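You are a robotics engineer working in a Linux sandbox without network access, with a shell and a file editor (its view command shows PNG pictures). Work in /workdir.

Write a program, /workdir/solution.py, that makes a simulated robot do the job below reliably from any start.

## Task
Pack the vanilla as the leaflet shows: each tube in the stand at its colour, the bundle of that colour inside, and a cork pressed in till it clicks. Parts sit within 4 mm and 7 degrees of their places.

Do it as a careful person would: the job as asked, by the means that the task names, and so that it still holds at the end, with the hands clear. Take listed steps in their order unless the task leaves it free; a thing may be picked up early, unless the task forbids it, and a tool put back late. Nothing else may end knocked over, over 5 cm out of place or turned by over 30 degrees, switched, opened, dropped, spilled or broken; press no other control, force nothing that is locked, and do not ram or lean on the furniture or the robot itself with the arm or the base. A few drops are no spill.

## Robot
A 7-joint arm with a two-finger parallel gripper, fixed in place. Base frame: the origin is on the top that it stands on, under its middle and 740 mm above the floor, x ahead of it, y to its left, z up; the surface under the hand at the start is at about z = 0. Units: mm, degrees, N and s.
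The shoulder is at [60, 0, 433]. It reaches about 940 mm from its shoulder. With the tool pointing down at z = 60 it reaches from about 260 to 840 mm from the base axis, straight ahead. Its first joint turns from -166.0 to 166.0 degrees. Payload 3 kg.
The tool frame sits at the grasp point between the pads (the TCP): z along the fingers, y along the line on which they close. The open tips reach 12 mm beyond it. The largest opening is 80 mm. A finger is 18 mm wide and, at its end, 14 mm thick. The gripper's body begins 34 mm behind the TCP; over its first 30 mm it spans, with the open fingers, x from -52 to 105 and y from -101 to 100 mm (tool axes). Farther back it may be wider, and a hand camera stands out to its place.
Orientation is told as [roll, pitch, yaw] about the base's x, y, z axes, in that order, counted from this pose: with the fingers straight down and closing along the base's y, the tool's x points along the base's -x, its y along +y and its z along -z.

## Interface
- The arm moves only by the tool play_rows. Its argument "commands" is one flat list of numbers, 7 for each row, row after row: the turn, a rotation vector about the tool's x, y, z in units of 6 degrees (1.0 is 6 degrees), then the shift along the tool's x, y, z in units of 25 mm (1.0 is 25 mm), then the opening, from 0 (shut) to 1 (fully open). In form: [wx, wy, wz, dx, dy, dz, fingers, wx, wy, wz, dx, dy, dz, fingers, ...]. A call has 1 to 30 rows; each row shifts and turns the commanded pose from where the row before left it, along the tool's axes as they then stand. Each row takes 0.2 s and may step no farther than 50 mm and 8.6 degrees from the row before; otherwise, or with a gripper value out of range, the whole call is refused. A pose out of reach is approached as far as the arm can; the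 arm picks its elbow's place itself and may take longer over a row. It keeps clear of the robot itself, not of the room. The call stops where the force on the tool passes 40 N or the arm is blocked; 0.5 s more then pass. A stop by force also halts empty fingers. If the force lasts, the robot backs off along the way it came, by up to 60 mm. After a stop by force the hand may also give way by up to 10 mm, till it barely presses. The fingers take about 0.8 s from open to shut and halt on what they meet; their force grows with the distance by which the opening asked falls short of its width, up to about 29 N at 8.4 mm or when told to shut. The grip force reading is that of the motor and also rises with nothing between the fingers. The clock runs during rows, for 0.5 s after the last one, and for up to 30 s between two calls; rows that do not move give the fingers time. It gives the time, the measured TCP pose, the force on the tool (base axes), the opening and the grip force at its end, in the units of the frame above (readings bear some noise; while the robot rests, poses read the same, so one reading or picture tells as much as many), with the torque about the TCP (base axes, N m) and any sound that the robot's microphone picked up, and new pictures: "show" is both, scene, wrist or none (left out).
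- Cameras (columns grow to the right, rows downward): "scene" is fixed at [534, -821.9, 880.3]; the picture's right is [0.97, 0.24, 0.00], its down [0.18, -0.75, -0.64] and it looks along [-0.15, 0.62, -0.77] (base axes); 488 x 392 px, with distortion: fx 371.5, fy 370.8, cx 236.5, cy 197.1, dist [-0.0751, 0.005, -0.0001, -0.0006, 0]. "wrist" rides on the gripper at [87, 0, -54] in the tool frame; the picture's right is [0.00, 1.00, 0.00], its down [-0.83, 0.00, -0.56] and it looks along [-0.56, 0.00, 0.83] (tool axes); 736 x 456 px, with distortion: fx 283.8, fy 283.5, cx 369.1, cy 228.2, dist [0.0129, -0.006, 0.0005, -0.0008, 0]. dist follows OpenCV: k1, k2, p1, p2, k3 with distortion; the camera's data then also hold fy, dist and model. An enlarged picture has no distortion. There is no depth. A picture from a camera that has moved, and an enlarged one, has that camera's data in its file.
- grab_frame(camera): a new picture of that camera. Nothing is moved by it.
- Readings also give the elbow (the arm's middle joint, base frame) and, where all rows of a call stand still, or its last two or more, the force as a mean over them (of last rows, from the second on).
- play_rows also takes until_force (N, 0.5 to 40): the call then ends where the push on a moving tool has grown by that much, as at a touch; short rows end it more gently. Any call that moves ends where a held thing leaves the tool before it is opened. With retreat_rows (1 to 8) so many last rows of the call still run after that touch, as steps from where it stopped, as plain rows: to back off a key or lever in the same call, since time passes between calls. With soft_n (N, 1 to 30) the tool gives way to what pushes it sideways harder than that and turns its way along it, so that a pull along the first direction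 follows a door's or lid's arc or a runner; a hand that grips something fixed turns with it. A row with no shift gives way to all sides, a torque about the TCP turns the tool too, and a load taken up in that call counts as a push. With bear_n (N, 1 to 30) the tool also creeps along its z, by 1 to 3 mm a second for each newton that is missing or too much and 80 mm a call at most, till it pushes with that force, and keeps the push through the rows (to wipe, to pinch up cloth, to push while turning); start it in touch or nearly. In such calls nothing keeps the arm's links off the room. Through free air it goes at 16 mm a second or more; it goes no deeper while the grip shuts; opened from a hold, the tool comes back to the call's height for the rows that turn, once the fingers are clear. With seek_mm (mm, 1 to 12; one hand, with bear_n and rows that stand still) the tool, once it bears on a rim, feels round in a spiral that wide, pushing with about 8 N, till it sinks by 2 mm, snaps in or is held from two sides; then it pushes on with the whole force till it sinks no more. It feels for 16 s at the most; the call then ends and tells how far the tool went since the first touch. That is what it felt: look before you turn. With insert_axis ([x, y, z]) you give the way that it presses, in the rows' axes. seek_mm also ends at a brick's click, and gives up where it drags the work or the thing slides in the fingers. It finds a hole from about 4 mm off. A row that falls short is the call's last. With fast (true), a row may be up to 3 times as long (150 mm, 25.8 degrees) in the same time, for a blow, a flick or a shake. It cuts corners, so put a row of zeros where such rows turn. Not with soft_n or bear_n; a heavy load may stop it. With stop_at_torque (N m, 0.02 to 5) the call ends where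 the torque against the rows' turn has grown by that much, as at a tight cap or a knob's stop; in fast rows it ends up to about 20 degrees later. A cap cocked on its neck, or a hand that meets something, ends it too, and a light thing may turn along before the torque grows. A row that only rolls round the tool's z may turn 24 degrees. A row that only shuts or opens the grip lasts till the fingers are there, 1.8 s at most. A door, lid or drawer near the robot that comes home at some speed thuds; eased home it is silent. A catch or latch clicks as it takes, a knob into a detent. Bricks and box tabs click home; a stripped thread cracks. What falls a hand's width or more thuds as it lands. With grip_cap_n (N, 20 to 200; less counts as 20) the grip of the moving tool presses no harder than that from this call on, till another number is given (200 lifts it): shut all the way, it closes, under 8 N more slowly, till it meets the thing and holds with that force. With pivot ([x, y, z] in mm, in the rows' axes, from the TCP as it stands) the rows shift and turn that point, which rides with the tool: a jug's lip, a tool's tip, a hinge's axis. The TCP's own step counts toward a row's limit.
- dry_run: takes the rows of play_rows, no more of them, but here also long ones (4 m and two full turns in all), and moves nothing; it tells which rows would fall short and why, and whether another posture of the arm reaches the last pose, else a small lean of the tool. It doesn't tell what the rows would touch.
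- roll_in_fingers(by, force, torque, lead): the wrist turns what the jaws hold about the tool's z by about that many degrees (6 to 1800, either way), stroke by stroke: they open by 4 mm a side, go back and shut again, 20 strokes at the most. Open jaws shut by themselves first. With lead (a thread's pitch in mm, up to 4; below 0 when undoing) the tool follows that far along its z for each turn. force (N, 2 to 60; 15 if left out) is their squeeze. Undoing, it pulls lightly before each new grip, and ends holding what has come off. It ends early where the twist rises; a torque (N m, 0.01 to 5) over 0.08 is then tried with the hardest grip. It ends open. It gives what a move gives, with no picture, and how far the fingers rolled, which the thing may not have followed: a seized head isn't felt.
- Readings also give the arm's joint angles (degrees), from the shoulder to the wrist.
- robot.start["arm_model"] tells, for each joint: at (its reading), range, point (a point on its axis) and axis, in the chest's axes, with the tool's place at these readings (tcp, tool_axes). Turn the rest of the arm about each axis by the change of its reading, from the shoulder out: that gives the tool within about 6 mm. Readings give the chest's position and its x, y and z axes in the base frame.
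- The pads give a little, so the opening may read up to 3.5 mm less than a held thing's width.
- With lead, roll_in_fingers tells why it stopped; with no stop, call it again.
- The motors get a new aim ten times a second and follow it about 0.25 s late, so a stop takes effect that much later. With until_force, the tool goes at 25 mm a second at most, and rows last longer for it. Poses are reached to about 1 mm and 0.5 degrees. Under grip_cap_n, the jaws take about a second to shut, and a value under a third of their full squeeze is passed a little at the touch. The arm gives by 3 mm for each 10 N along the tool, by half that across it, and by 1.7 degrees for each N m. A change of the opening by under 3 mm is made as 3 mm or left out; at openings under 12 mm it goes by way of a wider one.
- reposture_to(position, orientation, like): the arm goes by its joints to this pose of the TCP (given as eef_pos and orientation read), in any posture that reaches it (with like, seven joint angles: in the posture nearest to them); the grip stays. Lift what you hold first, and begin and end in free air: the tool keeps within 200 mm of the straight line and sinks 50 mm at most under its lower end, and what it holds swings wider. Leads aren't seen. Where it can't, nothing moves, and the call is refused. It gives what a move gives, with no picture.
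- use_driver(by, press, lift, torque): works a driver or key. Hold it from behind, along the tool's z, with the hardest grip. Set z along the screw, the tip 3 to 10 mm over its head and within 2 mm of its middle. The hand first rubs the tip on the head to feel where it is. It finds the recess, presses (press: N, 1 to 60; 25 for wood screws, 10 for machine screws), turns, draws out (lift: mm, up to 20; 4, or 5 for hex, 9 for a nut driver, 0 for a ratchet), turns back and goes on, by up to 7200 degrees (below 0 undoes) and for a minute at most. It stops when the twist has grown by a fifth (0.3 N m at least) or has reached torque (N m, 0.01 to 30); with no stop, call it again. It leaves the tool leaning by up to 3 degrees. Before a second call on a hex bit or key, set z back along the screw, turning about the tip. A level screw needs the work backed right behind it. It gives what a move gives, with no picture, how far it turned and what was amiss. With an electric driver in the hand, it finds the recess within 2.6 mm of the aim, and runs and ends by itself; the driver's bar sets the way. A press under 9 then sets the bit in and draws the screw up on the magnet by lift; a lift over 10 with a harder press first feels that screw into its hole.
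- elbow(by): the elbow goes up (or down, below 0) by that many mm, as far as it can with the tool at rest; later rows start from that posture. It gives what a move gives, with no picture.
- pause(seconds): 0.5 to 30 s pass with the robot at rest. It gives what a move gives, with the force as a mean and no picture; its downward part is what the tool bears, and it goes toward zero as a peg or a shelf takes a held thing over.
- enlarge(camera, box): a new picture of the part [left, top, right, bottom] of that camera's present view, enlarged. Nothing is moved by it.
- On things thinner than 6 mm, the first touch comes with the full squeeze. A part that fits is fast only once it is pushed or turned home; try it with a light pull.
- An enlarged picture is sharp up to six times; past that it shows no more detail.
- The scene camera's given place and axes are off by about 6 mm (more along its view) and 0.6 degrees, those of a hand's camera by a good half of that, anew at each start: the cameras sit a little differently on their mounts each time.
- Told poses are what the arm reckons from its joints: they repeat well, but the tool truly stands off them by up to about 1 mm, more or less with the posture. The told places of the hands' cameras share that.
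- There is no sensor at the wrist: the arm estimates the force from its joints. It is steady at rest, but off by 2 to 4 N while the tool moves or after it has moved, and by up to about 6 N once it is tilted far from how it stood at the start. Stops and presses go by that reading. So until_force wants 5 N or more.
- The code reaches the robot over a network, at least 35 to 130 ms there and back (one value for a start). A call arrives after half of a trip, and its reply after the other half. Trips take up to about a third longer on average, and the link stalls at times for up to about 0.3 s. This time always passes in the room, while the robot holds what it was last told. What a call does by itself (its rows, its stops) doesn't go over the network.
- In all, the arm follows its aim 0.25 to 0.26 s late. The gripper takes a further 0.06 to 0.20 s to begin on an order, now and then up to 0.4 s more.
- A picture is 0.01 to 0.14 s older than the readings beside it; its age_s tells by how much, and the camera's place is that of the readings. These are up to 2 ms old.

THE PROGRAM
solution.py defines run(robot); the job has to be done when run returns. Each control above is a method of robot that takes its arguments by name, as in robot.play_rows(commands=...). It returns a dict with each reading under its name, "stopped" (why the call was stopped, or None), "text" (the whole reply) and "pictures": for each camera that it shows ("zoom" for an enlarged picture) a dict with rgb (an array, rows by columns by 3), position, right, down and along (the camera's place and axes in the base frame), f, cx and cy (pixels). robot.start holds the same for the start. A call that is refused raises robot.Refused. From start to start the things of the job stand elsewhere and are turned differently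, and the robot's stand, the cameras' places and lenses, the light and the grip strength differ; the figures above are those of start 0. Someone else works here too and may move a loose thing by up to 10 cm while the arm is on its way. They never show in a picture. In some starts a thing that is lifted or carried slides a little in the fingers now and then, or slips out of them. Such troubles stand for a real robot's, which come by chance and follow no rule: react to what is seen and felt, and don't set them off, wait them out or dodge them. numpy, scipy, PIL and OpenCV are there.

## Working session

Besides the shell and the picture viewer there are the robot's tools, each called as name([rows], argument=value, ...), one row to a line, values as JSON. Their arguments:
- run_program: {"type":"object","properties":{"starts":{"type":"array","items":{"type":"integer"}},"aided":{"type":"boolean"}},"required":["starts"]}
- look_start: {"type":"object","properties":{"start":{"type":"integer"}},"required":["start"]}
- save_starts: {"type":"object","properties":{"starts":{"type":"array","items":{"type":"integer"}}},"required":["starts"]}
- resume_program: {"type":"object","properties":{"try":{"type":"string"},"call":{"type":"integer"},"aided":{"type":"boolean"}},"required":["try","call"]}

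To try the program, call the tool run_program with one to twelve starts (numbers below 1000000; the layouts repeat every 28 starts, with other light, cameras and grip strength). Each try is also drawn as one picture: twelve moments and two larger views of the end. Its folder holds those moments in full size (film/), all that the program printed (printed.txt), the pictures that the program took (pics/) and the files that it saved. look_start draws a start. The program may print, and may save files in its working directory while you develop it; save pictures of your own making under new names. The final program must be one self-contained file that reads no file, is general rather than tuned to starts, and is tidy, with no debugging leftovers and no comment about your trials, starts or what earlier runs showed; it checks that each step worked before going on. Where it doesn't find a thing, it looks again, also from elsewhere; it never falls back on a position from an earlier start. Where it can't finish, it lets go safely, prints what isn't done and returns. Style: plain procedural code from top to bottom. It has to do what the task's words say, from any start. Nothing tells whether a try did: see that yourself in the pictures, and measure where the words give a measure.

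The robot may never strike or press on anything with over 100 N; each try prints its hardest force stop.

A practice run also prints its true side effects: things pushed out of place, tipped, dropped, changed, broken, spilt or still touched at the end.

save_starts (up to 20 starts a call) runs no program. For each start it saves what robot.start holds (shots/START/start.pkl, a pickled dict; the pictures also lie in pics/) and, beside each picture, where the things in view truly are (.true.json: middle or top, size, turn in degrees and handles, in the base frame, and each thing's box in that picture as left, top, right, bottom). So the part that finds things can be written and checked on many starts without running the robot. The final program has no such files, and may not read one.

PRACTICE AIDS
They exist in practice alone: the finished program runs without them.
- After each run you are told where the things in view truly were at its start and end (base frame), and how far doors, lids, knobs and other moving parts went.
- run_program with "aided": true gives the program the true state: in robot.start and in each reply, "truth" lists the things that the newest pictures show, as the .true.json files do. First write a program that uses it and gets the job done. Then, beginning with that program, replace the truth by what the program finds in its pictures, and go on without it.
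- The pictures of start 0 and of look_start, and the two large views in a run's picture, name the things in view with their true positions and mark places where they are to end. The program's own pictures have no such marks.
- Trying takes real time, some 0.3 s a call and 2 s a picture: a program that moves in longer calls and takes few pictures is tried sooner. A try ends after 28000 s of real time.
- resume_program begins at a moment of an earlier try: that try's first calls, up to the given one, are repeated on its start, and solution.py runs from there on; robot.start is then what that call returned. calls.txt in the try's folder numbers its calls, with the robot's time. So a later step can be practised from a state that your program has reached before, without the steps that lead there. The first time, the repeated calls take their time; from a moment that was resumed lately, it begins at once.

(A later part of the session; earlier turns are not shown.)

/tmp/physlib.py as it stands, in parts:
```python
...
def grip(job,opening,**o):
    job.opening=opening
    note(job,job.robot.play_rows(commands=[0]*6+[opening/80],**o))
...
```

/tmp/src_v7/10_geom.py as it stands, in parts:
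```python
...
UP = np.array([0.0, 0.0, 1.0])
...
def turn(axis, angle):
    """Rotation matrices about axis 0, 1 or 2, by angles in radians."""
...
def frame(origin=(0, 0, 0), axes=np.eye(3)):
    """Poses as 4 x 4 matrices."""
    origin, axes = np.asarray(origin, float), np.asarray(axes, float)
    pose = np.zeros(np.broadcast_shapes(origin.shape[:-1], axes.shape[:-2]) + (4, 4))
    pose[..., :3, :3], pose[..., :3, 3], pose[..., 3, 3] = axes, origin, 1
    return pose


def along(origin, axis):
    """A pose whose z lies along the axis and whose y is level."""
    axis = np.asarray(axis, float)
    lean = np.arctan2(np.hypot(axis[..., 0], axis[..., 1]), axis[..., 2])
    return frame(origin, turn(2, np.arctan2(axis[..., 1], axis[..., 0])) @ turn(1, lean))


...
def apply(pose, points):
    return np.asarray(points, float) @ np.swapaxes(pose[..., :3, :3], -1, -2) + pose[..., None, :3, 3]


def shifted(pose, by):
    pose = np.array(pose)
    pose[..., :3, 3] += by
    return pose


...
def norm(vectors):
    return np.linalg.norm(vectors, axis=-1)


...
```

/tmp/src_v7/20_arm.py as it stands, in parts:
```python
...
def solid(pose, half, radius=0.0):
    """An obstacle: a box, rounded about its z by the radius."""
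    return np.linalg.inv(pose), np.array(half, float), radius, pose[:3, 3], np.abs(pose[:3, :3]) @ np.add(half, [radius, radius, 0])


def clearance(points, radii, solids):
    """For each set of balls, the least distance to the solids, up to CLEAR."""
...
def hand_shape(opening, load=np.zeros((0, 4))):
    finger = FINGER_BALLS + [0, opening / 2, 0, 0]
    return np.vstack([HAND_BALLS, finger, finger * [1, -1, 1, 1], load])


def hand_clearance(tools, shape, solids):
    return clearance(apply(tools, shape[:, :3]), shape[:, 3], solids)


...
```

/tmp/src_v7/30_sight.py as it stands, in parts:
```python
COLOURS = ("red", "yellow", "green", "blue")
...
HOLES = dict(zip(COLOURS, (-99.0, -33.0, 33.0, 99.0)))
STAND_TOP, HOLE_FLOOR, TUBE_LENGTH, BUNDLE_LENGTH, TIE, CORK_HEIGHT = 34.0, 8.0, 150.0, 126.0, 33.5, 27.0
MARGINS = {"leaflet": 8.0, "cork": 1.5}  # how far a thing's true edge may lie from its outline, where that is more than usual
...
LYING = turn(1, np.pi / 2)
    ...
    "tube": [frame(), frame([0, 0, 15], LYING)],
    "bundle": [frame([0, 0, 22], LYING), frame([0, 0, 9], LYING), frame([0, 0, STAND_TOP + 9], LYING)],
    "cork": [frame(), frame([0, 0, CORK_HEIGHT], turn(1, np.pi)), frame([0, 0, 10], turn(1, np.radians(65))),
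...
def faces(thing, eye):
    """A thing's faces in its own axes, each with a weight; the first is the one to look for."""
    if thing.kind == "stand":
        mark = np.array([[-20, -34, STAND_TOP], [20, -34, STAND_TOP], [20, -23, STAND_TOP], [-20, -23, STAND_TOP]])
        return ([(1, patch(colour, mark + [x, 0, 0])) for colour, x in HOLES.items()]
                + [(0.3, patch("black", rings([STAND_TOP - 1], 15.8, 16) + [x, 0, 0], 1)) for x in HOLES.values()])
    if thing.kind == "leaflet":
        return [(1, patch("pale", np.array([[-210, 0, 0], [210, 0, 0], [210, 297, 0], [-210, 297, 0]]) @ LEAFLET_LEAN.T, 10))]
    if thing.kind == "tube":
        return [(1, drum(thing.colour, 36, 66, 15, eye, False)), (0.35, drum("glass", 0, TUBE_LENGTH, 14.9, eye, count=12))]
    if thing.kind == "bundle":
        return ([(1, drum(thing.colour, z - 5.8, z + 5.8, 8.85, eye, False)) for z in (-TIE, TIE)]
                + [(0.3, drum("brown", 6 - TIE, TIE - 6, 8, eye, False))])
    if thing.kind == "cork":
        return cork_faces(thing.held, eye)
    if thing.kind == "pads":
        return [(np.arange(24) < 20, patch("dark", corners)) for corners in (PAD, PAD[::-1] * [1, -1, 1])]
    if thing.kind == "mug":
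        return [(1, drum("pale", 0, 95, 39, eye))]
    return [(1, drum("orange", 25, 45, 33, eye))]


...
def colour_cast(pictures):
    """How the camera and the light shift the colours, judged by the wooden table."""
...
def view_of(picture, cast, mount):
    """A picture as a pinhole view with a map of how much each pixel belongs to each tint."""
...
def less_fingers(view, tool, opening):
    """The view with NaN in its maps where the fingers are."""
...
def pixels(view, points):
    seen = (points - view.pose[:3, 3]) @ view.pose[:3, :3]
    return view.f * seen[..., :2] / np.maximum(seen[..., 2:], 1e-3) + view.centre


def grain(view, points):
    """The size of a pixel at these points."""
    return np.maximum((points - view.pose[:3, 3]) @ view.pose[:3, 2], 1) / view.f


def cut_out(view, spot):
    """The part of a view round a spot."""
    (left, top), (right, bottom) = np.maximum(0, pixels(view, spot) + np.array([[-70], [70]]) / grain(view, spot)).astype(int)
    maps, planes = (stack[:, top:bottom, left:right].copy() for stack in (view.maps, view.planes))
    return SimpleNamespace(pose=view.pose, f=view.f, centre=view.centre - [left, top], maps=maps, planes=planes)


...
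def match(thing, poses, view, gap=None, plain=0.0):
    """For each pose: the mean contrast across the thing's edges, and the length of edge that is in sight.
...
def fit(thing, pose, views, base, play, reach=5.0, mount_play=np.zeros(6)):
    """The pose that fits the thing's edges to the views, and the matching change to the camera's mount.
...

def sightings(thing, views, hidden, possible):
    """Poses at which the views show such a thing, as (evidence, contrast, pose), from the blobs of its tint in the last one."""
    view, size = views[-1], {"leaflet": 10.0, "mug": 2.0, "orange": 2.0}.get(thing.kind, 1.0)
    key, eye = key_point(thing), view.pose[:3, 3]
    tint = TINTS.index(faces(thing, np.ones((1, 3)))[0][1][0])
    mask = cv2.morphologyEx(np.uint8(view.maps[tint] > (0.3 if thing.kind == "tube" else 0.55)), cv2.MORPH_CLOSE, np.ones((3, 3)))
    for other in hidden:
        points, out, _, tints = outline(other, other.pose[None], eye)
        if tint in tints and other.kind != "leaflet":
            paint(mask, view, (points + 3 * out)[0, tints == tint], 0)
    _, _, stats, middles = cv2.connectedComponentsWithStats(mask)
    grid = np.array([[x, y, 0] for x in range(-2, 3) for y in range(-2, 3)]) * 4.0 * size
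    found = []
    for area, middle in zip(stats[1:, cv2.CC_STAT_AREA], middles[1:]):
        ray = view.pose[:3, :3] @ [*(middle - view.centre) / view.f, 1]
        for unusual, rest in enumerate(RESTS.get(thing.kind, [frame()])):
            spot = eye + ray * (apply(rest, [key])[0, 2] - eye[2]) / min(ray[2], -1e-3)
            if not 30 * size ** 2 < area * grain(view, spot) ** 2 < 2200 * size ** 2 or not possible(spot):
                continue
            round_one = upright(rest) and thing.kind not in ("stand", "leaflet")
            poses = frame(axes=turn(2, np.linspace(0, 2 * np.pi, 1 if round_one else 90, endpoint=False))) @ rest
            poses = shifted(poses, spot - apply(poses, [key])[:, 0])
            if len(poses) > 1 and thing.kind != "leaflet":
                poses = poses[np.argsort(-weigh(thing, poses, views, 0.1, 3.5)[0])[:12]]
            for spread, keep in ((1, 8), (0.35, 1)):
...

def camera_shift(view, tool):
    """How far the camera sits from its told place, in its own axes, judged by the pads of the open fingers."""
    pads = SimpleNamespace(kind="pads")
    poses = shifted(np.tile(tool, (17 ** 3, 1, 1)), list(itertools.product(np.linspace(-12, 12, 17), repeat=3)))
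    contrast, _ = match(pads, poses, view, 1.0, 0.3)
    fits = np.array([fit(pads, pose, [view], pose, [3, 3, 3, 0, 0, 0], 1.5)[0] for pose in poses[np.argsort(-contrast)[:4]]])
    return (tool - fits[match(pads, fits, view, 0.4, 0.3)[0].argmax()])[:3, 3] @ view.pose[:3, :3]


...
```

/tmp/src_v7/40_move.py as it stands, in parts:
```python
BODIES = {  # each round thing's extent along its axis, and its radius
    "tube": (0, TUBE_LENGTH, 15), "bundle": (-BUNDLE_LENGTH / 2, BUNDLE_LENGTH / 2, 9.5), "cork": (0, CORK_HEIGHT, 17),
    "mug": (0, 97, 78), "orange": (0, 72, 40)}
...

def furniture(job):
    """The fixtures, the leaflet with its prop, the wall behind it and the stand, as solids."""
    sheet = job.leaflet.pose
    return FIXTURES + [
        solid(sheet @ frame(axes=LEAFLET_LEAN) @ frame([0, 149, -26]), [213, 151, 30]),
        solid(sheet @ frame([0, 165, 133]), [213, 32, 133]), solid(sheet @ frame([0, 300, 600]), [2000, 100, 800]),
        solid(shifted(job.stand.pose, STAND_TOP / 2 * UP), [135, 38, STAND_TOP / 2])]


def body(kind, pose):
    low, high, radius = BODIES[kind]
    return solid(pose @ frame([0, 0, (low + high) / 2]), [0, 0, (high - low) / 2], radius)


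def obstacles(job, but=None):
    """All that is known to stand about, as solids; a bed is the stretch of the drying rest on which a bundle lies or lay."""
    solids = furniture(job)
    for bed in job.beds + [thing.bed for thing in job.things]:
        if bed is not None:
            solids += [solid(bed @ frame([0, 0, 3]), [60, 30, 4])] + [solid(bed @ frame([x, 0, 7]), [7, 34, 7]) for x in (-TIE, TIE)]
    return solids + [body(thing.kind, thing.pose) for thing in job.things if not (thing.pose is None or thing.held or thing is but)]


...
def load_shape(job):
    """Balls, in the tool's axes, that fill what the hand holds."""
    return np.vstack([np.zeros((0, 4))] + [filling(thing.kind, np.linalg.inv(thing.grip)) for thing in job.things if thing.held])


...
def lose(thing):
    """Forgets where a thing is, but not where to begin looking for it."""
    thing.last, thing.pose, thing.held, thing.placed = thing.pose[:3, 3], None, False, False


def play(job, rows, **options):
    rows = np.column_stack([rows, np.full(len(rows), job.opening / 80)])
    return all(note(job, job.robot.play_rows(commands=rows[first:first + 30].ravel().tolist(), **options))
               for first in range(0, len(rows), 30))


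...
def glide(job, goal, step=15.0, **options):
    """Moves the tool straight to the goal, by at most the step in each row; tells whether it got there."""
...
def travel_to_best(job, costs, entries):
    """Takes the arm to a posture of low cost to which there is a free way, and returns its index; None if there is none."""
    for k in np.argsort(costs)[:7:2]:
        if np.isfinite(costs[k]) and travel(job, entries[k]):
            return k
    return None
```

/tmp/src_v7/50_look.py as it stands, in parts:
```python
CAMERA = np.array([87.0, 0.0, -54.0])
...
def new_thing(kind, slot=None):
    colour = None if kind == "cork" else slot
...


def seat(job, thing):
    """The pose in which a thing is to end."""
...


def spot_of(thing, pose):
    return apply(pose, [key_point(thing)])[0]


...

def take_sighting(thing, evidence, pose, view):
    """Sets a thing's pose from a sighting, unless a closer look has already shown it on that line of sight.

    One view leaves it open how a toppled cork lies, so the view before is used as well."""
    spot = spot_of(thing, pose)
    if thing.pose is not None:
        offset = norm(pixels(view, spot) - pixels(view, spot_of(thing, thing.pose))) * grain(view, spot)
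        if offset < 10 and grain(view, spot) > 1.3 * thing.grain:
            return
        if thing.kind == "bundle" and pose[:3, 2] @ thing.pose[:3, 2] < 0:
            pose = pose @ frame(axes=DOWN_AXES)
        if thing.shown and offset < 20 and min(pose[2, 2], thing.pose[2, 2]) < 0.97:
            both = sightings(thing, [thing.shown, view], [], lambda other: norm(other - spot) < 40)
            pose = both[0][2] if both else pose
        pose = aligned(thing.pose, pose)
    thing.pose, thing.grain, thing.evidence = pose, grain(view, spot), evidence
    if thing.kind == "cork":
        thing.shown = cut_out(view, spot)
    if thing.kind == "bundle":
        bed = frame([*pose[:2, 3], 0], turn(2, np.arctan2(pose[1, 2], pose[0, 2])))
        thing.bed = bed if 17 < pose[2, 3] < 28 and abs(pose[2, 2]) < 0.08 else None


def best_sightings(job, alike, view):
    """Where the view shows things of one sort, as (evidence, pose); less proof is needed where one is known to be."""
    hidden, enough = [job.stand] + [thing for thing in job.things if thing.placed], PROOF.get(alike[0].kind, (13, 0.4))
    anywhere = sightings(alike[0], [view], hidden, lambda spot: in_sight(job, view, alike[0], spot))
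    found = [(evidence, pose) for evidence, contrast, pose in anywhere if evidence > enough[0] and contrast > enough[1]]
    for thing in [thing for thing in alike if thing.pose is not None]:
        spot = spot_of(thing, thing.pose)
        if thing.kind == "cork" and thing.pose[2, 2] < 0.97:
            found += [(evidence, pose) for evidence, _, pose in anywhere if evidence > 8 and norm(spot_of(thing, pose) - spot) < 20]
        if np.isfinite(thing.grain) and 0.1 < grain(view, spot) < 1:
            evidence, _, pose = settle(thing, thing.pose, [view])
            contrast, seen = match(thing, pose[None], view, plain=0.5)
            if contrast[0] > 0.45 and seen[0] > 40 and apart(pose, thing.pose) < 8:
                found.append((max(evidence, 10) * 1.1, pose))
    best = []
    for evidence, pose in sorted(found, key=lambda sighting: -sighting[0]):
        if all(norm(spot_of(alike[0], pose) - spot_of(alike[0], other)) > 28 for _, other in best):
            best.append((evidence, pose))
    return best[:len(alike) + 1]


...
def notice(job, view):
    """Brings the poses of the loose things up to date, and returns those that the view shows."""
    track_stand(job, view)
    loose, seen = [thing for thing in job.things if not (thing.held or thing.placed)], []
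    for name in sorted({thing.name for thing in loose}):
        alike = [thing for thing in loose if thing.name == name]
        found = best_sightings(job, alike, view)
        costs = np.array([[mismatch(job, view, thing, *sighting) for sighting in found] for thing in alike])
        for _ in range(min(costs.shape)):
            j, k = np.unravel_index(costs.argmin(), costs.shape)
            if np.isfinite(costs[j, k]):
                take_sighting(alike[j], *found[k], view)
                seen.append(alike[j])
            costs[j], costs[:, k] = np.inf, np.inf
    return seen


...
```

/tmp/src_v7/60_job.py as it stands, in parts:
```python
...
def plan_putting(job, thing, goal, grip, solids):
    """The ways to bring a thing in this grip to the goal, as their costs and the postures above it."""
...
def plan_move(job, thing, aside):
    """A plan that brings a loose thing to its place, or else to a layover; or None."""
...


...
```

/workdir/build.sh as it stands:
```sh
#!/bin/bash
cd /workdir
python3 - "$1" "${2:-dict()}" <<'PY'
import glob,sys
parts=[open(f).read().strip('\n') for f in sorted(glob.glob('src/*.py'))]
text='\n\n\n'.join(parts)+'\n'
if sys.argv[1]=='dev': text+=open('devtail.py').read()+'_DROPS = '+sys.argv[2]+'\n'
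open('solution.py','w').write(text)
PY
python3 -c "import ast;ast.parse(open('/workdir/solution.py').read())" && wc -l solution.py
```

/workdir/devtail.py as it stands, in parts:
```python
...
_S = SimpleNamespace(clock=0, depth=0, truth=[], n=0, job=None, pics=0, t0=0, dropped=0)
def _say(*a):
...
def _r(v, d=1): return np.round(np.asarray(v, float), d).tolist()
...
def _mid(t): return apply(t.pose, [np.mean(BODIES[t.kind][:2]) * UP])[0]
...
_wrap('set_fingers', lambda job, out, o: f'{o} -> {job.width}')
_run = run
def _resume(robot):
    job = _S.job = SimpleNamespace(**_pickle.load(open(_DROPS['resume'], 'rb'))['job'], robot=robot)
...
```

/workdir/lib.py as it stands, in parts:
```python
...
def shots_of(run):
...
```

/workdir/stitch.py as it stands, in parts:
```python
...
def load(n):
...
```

View /workdir/v/m.png

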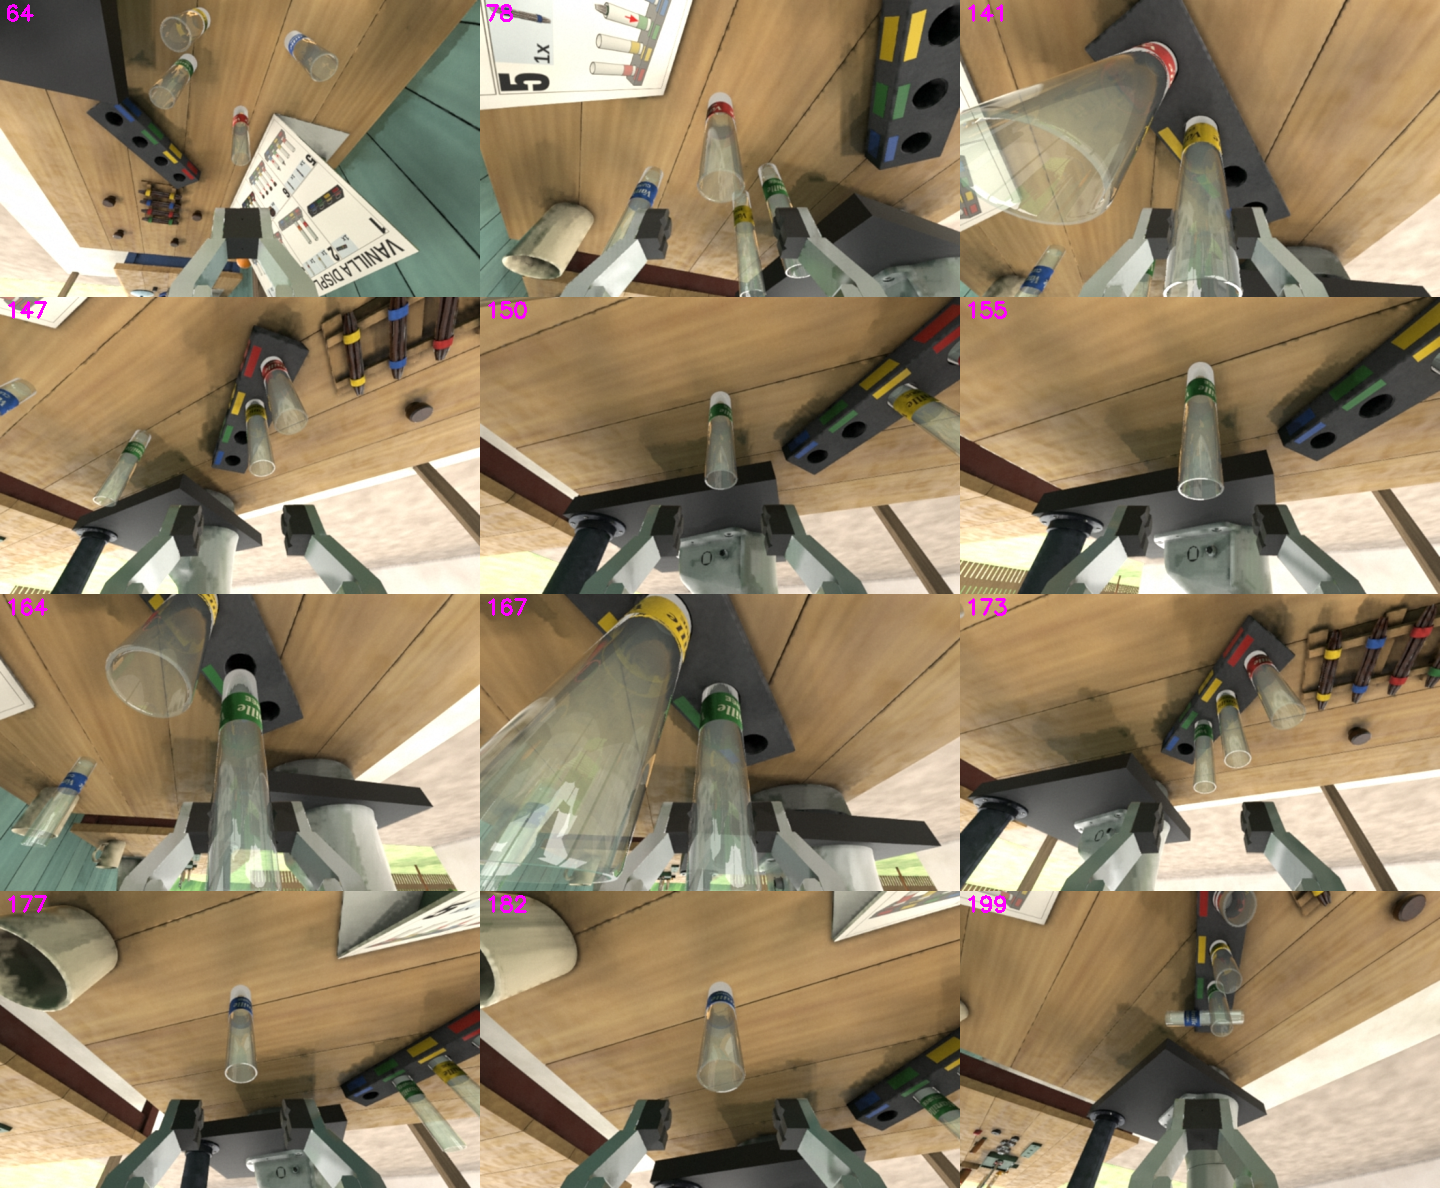

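```bash
cd /workdir && export OMP_NUM_THREADS=1 OPENBLAS_NUM_THREADS=1 && python3 - <<'E'
def sub(f,a,b):
    s=open(f).read(); assert s.count(a)==1,(f,a,s.count(a)); open(f,'w').write(s.replace(a,b))
S,M,L='src/30_sight.py','src/40_move.py','src/50_look.py'
sub(S,'def sightings(thing, views, hidden, possible):','def sightings(thing, views, hidden, possible, floor=0.0):')
sub(S,'spot = eye + ray * (apply(rest, [key])[0, 2] - eye[2])','spot = eye + ray * (floor + apply(rest, [key])[0, 2] - eye[2])')
sub(S,'''    "bundle": [frame([0, 0, 22], LYING), frame([0, 0, 9], LYING), frame([0, 0, STAND_TOP + 9], LYING)],''',
      '''    "bundle": [frame([0, 0, 22], LYING), frame([0, 0, 9], LYING), frame([0, 0, STAND_TOP + 9], LYING)],''')
sub(S,'STAND_TOP, HOLE_FLOOR, TUBE_LENGTH, BUNDLE_LENGTH, TIE, CORK_HEIGHT = 34.0, 8.0, 150.0, 126.0, 33.5, 27.0',
      'STAND_TOP, HOLE_FLOOR, RAIL_TOP, TUBE_LENGTH, BUNDLE_LENGTH, TIE, CORK_HEIGHT = 34.0, 8.0, 14.0, 150.0, 126.0, 33.5, 27.0')
sub(S,'''def cut_out(view, spot):
    """The part of a view round a spot."""
    (left, top), (right, bottom) = np.maximum(0, pixels(view, spot) + np.array([[-70], [70]]) / grain(view, spot)).astype(int)
''','''def cut_out(view, spot, reach):
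    """The part of a view round a spot."""
    (left, top), (right, bottom) = np.maximum(0, pixels(view, spot) + np.array([[-reach], [reach]]) / grain(view, spot)).astype(int)
''')
sub(S,'''def camera_shift(view, tool):''','''def crossing(views, points):
    """Where the lines of sight through these points, one for each view, come closest."""
    rays = np.array(points) - [view.pose[:3, 3] for view in views]
    across = (1 + 1e-3) * np.eye(3) - rays[:, :, None] * rays[:, None] / norm(rays)[:, None, None] ** 2
    return np.linalg.solve(across.sum(0), np.einsum("kij,kj->i", across, points))


def camera_shift(view, tool):''')
sub(M,'''        solid(shifted(job.stand.pose, STAND_TOP / 2 * UP), [135, 38, STAND_TOP / 2])]
''','''        stand_block(job)]
''')
sub(M,'''def furniture(job):''','''def stand_block(job):
    return solid(shifted(job.stand.pose, STAND_TOP / 2 * UP), [135, 38, STAND_TOP / 2])


def drying_rest(job):
    """The rungs and rails of the drying rest, as solids; a bed is the stretch of it on which a bundle lies or lay."""
    beds = [bed for bed in job.beds + [thing.bed for thing in job.things] if bed is not None]
    return ([solid(bed @ frame([0, 0, 3]), [60, 30, 4]) for bed in beds]
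            + [solid(bed @ frame([x, 0, RAIL_TOP / 2]), [7, 34, RAIL_TOP / 2]) for bed in beds for x in (-TIE, TIE)])


def furniture(job):''')
sub(M,'''    """All that is known to stand about, as solids; a bed is the stretch of the drying rest on which a bundle lies or lay."""
    solids = furniture(job)
    for bed in job.beds + [thing.bed for thing in job.things]:
        if bed is not None:
            solids += [solid(bed @ frame([0, 0, 3]), [60, 30, 4])] + [solid(bed @ frame([x, 0, 7]), [7, 34, 7]) for x in (-TIE, TIE)]
    return solids + [body(thing.kind, thing.pose) for thing in job.things if not (thing.pose is None or thing.held or thing is but)]
''','''    """All that is known to stand about, as solids."""
    things = [thing for thing in job.things if not (thing.pose is None or thing.held or thing is but)]
    return furniture(job) + drying_rest(job) + [body(thing.kind, thing.pose) for thing in things]
''')
sub(L,'''def take_sighting(thing, evidence, pose, view):
    """Sets a thing's pose from a sighting, unless a closer look has already shown it on that line of sight.

    One view leaves it open how a toppled cork lies, so the view before is used as well."""
''','''def loose_sightings(job, alike, views, hidden, possible):
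    """Sightings of things of one sort on the table; once one of them has been lost, also on the stand and the drying rest."""
    found, reach = sightings(alike[0], views, hidden, possible), {"tube": 35, "cork": 8}.get(alike[0].kind)
    if reach and any(thing.last is not None for thing in alike):
        for floor, solids in ((STAND_TOP, [stand_block(job)]), (RAIL_TOP, drying_rest(job))):
            raised = sightings(alike[0], views, hidden,
                               lambda spot: clearance(np.array([[*spot[:2], floor]]), 0.0, solids) < reach and possible(spot), floor)
            found += [(0.9 * evidence, contrast, pose) for evidence, contrast, pose in raised]
    return sorted(found, key=lambda sighting: -sighting[0])


def from_two_views(job, thing, pose, view):
    """The pose of a fallen thing from a new sighting and the one before, as one view leaves its height and lean open."""
    views, spot = [thing.shown, view], spot_of(thing, pose)
    if thing.kind == "cork":
        both = loose_sightings(job, [thing], views, [], lambda other: norm(other - spot) < 40)
        return both[0][2] if both else pose
    low, high = (crossing(views, apply(np.array([thing.pose, pose]), [end * UP])[:, 0]) for end in BODIES[thing.kind][:2])
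    start = along(np.zeros(3), high - low)
    start = shifted(start, crossing(views, [spot_of(thing, thing.pose), spot]) - spot_of(thing, start))
    poses = np.array([pose] + [fit(thing, one, views, frame(spot_of(thing, one), one[:3, :3]), [8, 8, 8, 0.15, 0.15, 0])[0]
                               for one in (start, pose)])
    before, now = (match(thing, poses, one, plain=0.5)[0] for one in views)
    return poses[np.argmax(np.where(now > 0.8 * now[0], before + now, 0))]


def take_sighting(job, thing, evidence, pose, view):
    """Sets a thing's pose from a sighting, unless a closer look has already shown it on that line of sight."""
''')
sub(L,'''        if thing.shown and offset < 20 and min(pose[2, 2], thing.pose[2, 2]) < 0.97:
            both = sightings(thing, [thing.shown, view], [], lambda other: norm(other - spot) < 40)
            pose = both[0][2] if both else pose
''','''        fallen = thing.last is not None or thing.kind == "cork" and min(pose[2, 2], thing.pose[2, 2]) < 0.97
        if thing.shown and fallen and offset < (20 if thing.kind == "cork" else 35):
            pose = from_two_views(job, thing, pose, view)
''')
sub(L,'''    if thing.kind == "cork":
        thing.shown = cut_out(view, spot)
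''','''    if thing.kind == "cork" or thing.slot and thing.last is not None:
        thing.shown = cut_out(view, spot, 70 if thing.kind == "cork" else 150)
''')
sub(L,'anywhere = sightings(alike[0], [view], hidden, lambda spot','anywhere = loose_sightings(job, alike, [view], hidden, lambda spot')
sub(L,'take_sighting(alike[j], *found[k], view)','take_sighting(job, alike[j], *found[k], view)')
sub(M,'''    thing.last, thing.pose, thing.held, thing.placed = thing.pose[:3, 3], None, False, False
''','''    thing.last, thing.pose, thing.shown, thing.held, thing.placed = thing.pose[:3, 3], None, None, False, False
''')
E
cat > t97.py <<'E'
import lib,json
from lib import *
from PIL import Image
run='029_start97'
def pic(f):
    j=json.load(open(f));j['rgb']=np.array(Image.open(f[:-4]+'png').convert('RGB'));return j
def tool_from(p):
    axes=Rotation.from_matrix(np.column_stack([p['right'],p['down'],p['along']])).as_matrix()
    cam=frame(CAMERA,Rotation.from_matrix(np.column_stack([[0,1,0],[-.829,0,-.559],[-.559,0,.829]])).as_matrix())
    return frame(p['position'],axes)@np.linalg.inv(cam)
W={int(f.split('/')[-1][:3]):f for f in sorted(glob.glob(f'runs/{run}/pics/*_wrist.json'))}
parts=[new_thing(k,s) for k in ('tube','bundle','cork') for s in COLOURS]
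job=SimpleNamespace(stand=new_thing('stand'),leaflet=new_thing('leaflet'),things=parts,beds=[],chance=np.random.default_rng(0),width=80)
P=shots_of(run);job.cast=colour_cast(P)
job.mount=frame(np.median([camera_shift(view_of(p,job.cast,np.eye(4)),tool_from(p)) for p in P],0))
job.stand.pose=frame([300,233,0],turn(2,np.radians(-138)));job.leaflet.pose=frame([361,568,0],turn(2,np.radians(-2)))@frame([0,-96,0])
def V(n,w=0):
    p=pic(W[n]);job.tool=tool_from(p);return less_fingers(view_of(p,job.cast,job.mount),job.tool,w)
sides=[V(n,80) for n in [n for n in W if n>20][:3]]
job.stand.pose,ch=fit(job.stand,job.stand.pose,sides,job.stand.pose,[20,20,0,0,0,.3],8,[.2]*3+[.007]*3);job.mount=job.mount@ch
for t in parts[:3]: t.placed=True;t.pose=seat(job,t)
t=parts[3];t.last=np.array([226.,167,60]);job.things=parts[:4];job.q=np.radians([30,0,0,130,0,50,0])
for n in [n for n in W if 190<n<345]:
    v=V(n);t0=time.time();s=notice(job,v)
    print(n,[x.name for x in s],None if t.pose is None else (apply(t.pose,[[0,0,75]])[0].round(1),t.pose[:3,2].round(2),round(t.evidence),t.grain.round(2)),round(time.time()-t0,1))
p=plan_move(job,t,False);print(p and (p.cost,p.goal.final,p.grip[:3,3],p.opening))
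E
timeout 400 python3 t97.py
```

```text
199 ['blue tube'] (array([224.7, 187.8,  49. ]), array([ 0.75, -0.66,  0.  ]), 38, np.float64(1.29)) 0.1
204 ['blue tube'] (array([222.9, 186.4,  49. ]), array([ 0.73, -0.68,  0.  ]), 63, np.float64(0.78)) 0.5
211 ['blue tube'] (array([222.9, 186.4,  49. ]), array([ 0.73, -0.68,  0.  ]), 63, np.float64(0.78)) 0.3
233 ['blue tube'] (array([264.7, 152.8,  49. ]), array([ 0.73, -0.68,  0.  ]), 39, np.float64(0.78)) 0.3
241 ['blue tube'] (array([264.7, 152.8,  49. ]), array([ 0.73, -0.68,  0.  ]), 39, np.float64(0.78)) 0.4
248 ['blue tube'] (array([264.7, 151.9,  49. ]), array([ 0.72, -0.69,  0.  ]), 77, np.float64(0.84)) 0.4
253 ['blue tube'] (array([264.7, 151.9,  49. ]), array([ 0.72, -0.69,  0.  ]), 77, np.float64(0.84)) 0.2
258 ['blue tube'] (array([264.7, 151.9,  49. ]), array([ 0.72, -0.69,  0.  ]), 77, np.float64(0.84)) 0.2
264 ['blue tube'] (array([264.6, 152.1,  48.6]), array([ 0.73, -0.68, -0.01]), 48, np.float64(0.82)) 0.3
267 [] (array([264.6, 152.1,  48.6]), array([ 0.73, -0.68, -0.01]), 48, np.float64(0.82)) 0.2
271 [] (array([264.6, 152.1,  48.6]), array([ 0.73, -0.68, -0.01]), 48, np.float64(0.82)) 0.1
274 ['blue tube'] (array([264.5, 152. ,  48.8]), array([ 0.73, -0.68,  0.01]), 55, np.float64(0.99)) 0.2
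277 [] (array([264.5, 152. ,  48.8]), array([ 0.73, -0.68,  0.01]), 55, np.float64(0.99)) 0.2
281 [] (array([264.5, 152. ,  48.8]), array([ 0.73, -0.68,  0.01]), 55, np.float64(0.99)) 0.3
284 [] (array([264.5, 152. ,  48.8]), array([ 0.73, -0.68,  0.01]), 55, np.float64(0.99)) 0.1
291 [] (array([264.5, 152. ,  48.8]), array([ 0.73, -0.68,  0.01]), 55, np.float64(0.99)) 0.0
298 [] (array([264.5, 152. ,  48.8]), array([ 0.73, -0.68,  0.01]), 55, np.float64(0.99)) 0.2
302 [] (array([264.5, 152. ,  48.8]), array([ 0.73, -0.68,  0.01]), 55, np.float64(0.99)) 0.1
307 [] (array([264.5, 152. ,  48.8]), array([ 0.73, -0.68,  0.01]), 55, np.float64(0.99)) 0.2
310 [] (array([264.5, 152. ,  48.8]), array([ 0.73, -0.68,  0.01]), 55, np.float64(0.99)) 0.1
313 [] (array([264.5, 152. ,  48.8]), array([ 0.73, -0.68,  0.01]), 55, np.float64(0.99)) 0.2
318 ['blue tube'] (array([264.5, 152.2,  48.5]), array([ 0.73, -0.69,  0.02]), 29, np.float64(1.27)) 0.3
321 ['blue tube'] (array([264.1, 152.3,  48.3]), array([ 0.72, -0.69,  0.02]), 39, np.float64(1.53)) 0.2
326 ['blue tube'] (array([264.7, 151.4,  48.9]), array([ 0.71, -0.7 ,  0.02]), 57, np.float64(0.96)) 0.4
332 [] (array([264.7, 151.4,  48.9]), array([ 0.71, -0.7 ,  0.02]), 57, np.float64(0.96)) 0.1
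335 [] (array([264.7, 151.4,  48.9]), array([ 0.71, -0.7 ,  0.02]), 57, np.float64(0.96)) 0.4
342 [] (array([264.7, 151.4,  48.9]), array([ 0.71, -0.7 ,  0.02]), 57, np.float64(0.96)) 0.1
(np.float64(4.36034561869299), True, array([  0.,   0., 128.]), 54)
```

```bash
cd /workdir && python3 - <<'E'
s=open('devtail.py').read()
s=s.replace("_run = run\n",'''_hover = hover
def hover(job, thing, goal):
    tool = _hover(job, thing, goal)
    if goal.final and not hasattr(thing, 'near'):
        thing.near = _S.rng.random() < _DROPS.get('near', {}).get(thing.kind, 0)
        if thing.near:
            beds = [b for b in job.beds if b is not None]
            if thing.kind == 'cork' and beds and _S.rng.random() < .5:
                p = shifted(frame(beds[_S.rng.integers(len(beds))][:3, 3]), [*_S.rng.normal(0, 18, 2), 22])
                travel_to_best(job, *plan_putting(job, thing, SimpleNamespace(pose=p, mouth=20, lowest=0, final=False, cost=0), thing.grip, obstacles(job)))
            else:
                for _ in range(40):
                    by = np.array([*_S.rng.normal(0, 22, 2), _S.rng.uniform(0, 50)])
                    if norm(by[:2]) > 12 and hand_clearance(np.array([shifted(job.tool, s * by) for s in (.5, 1)]), hand_shape(job.width + 14, load_shape(job)), obstacles(job)).min() > 3:
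                        glide(job, shifted(job.tool, by), 10); break
            job.robot.play_rows(commands=[0, 0, 0, 0, 0, 0, (job.width + 14) / 80])
            _say('   !TEST DROP', thing.name, _r(_mid(thing), 0)); print('drop', thing.name, _r(_mid(thing), 0))
            play(job, np.zeros((1, 6)))
    return tool
_run = run
''')
open('devtail.py','w').write(s)
E
./build.sh dev "dict(near=dict(tube=.65,bundle=.3,cork=.4),limit=2400)"
```

```text
1610 solution.py
```

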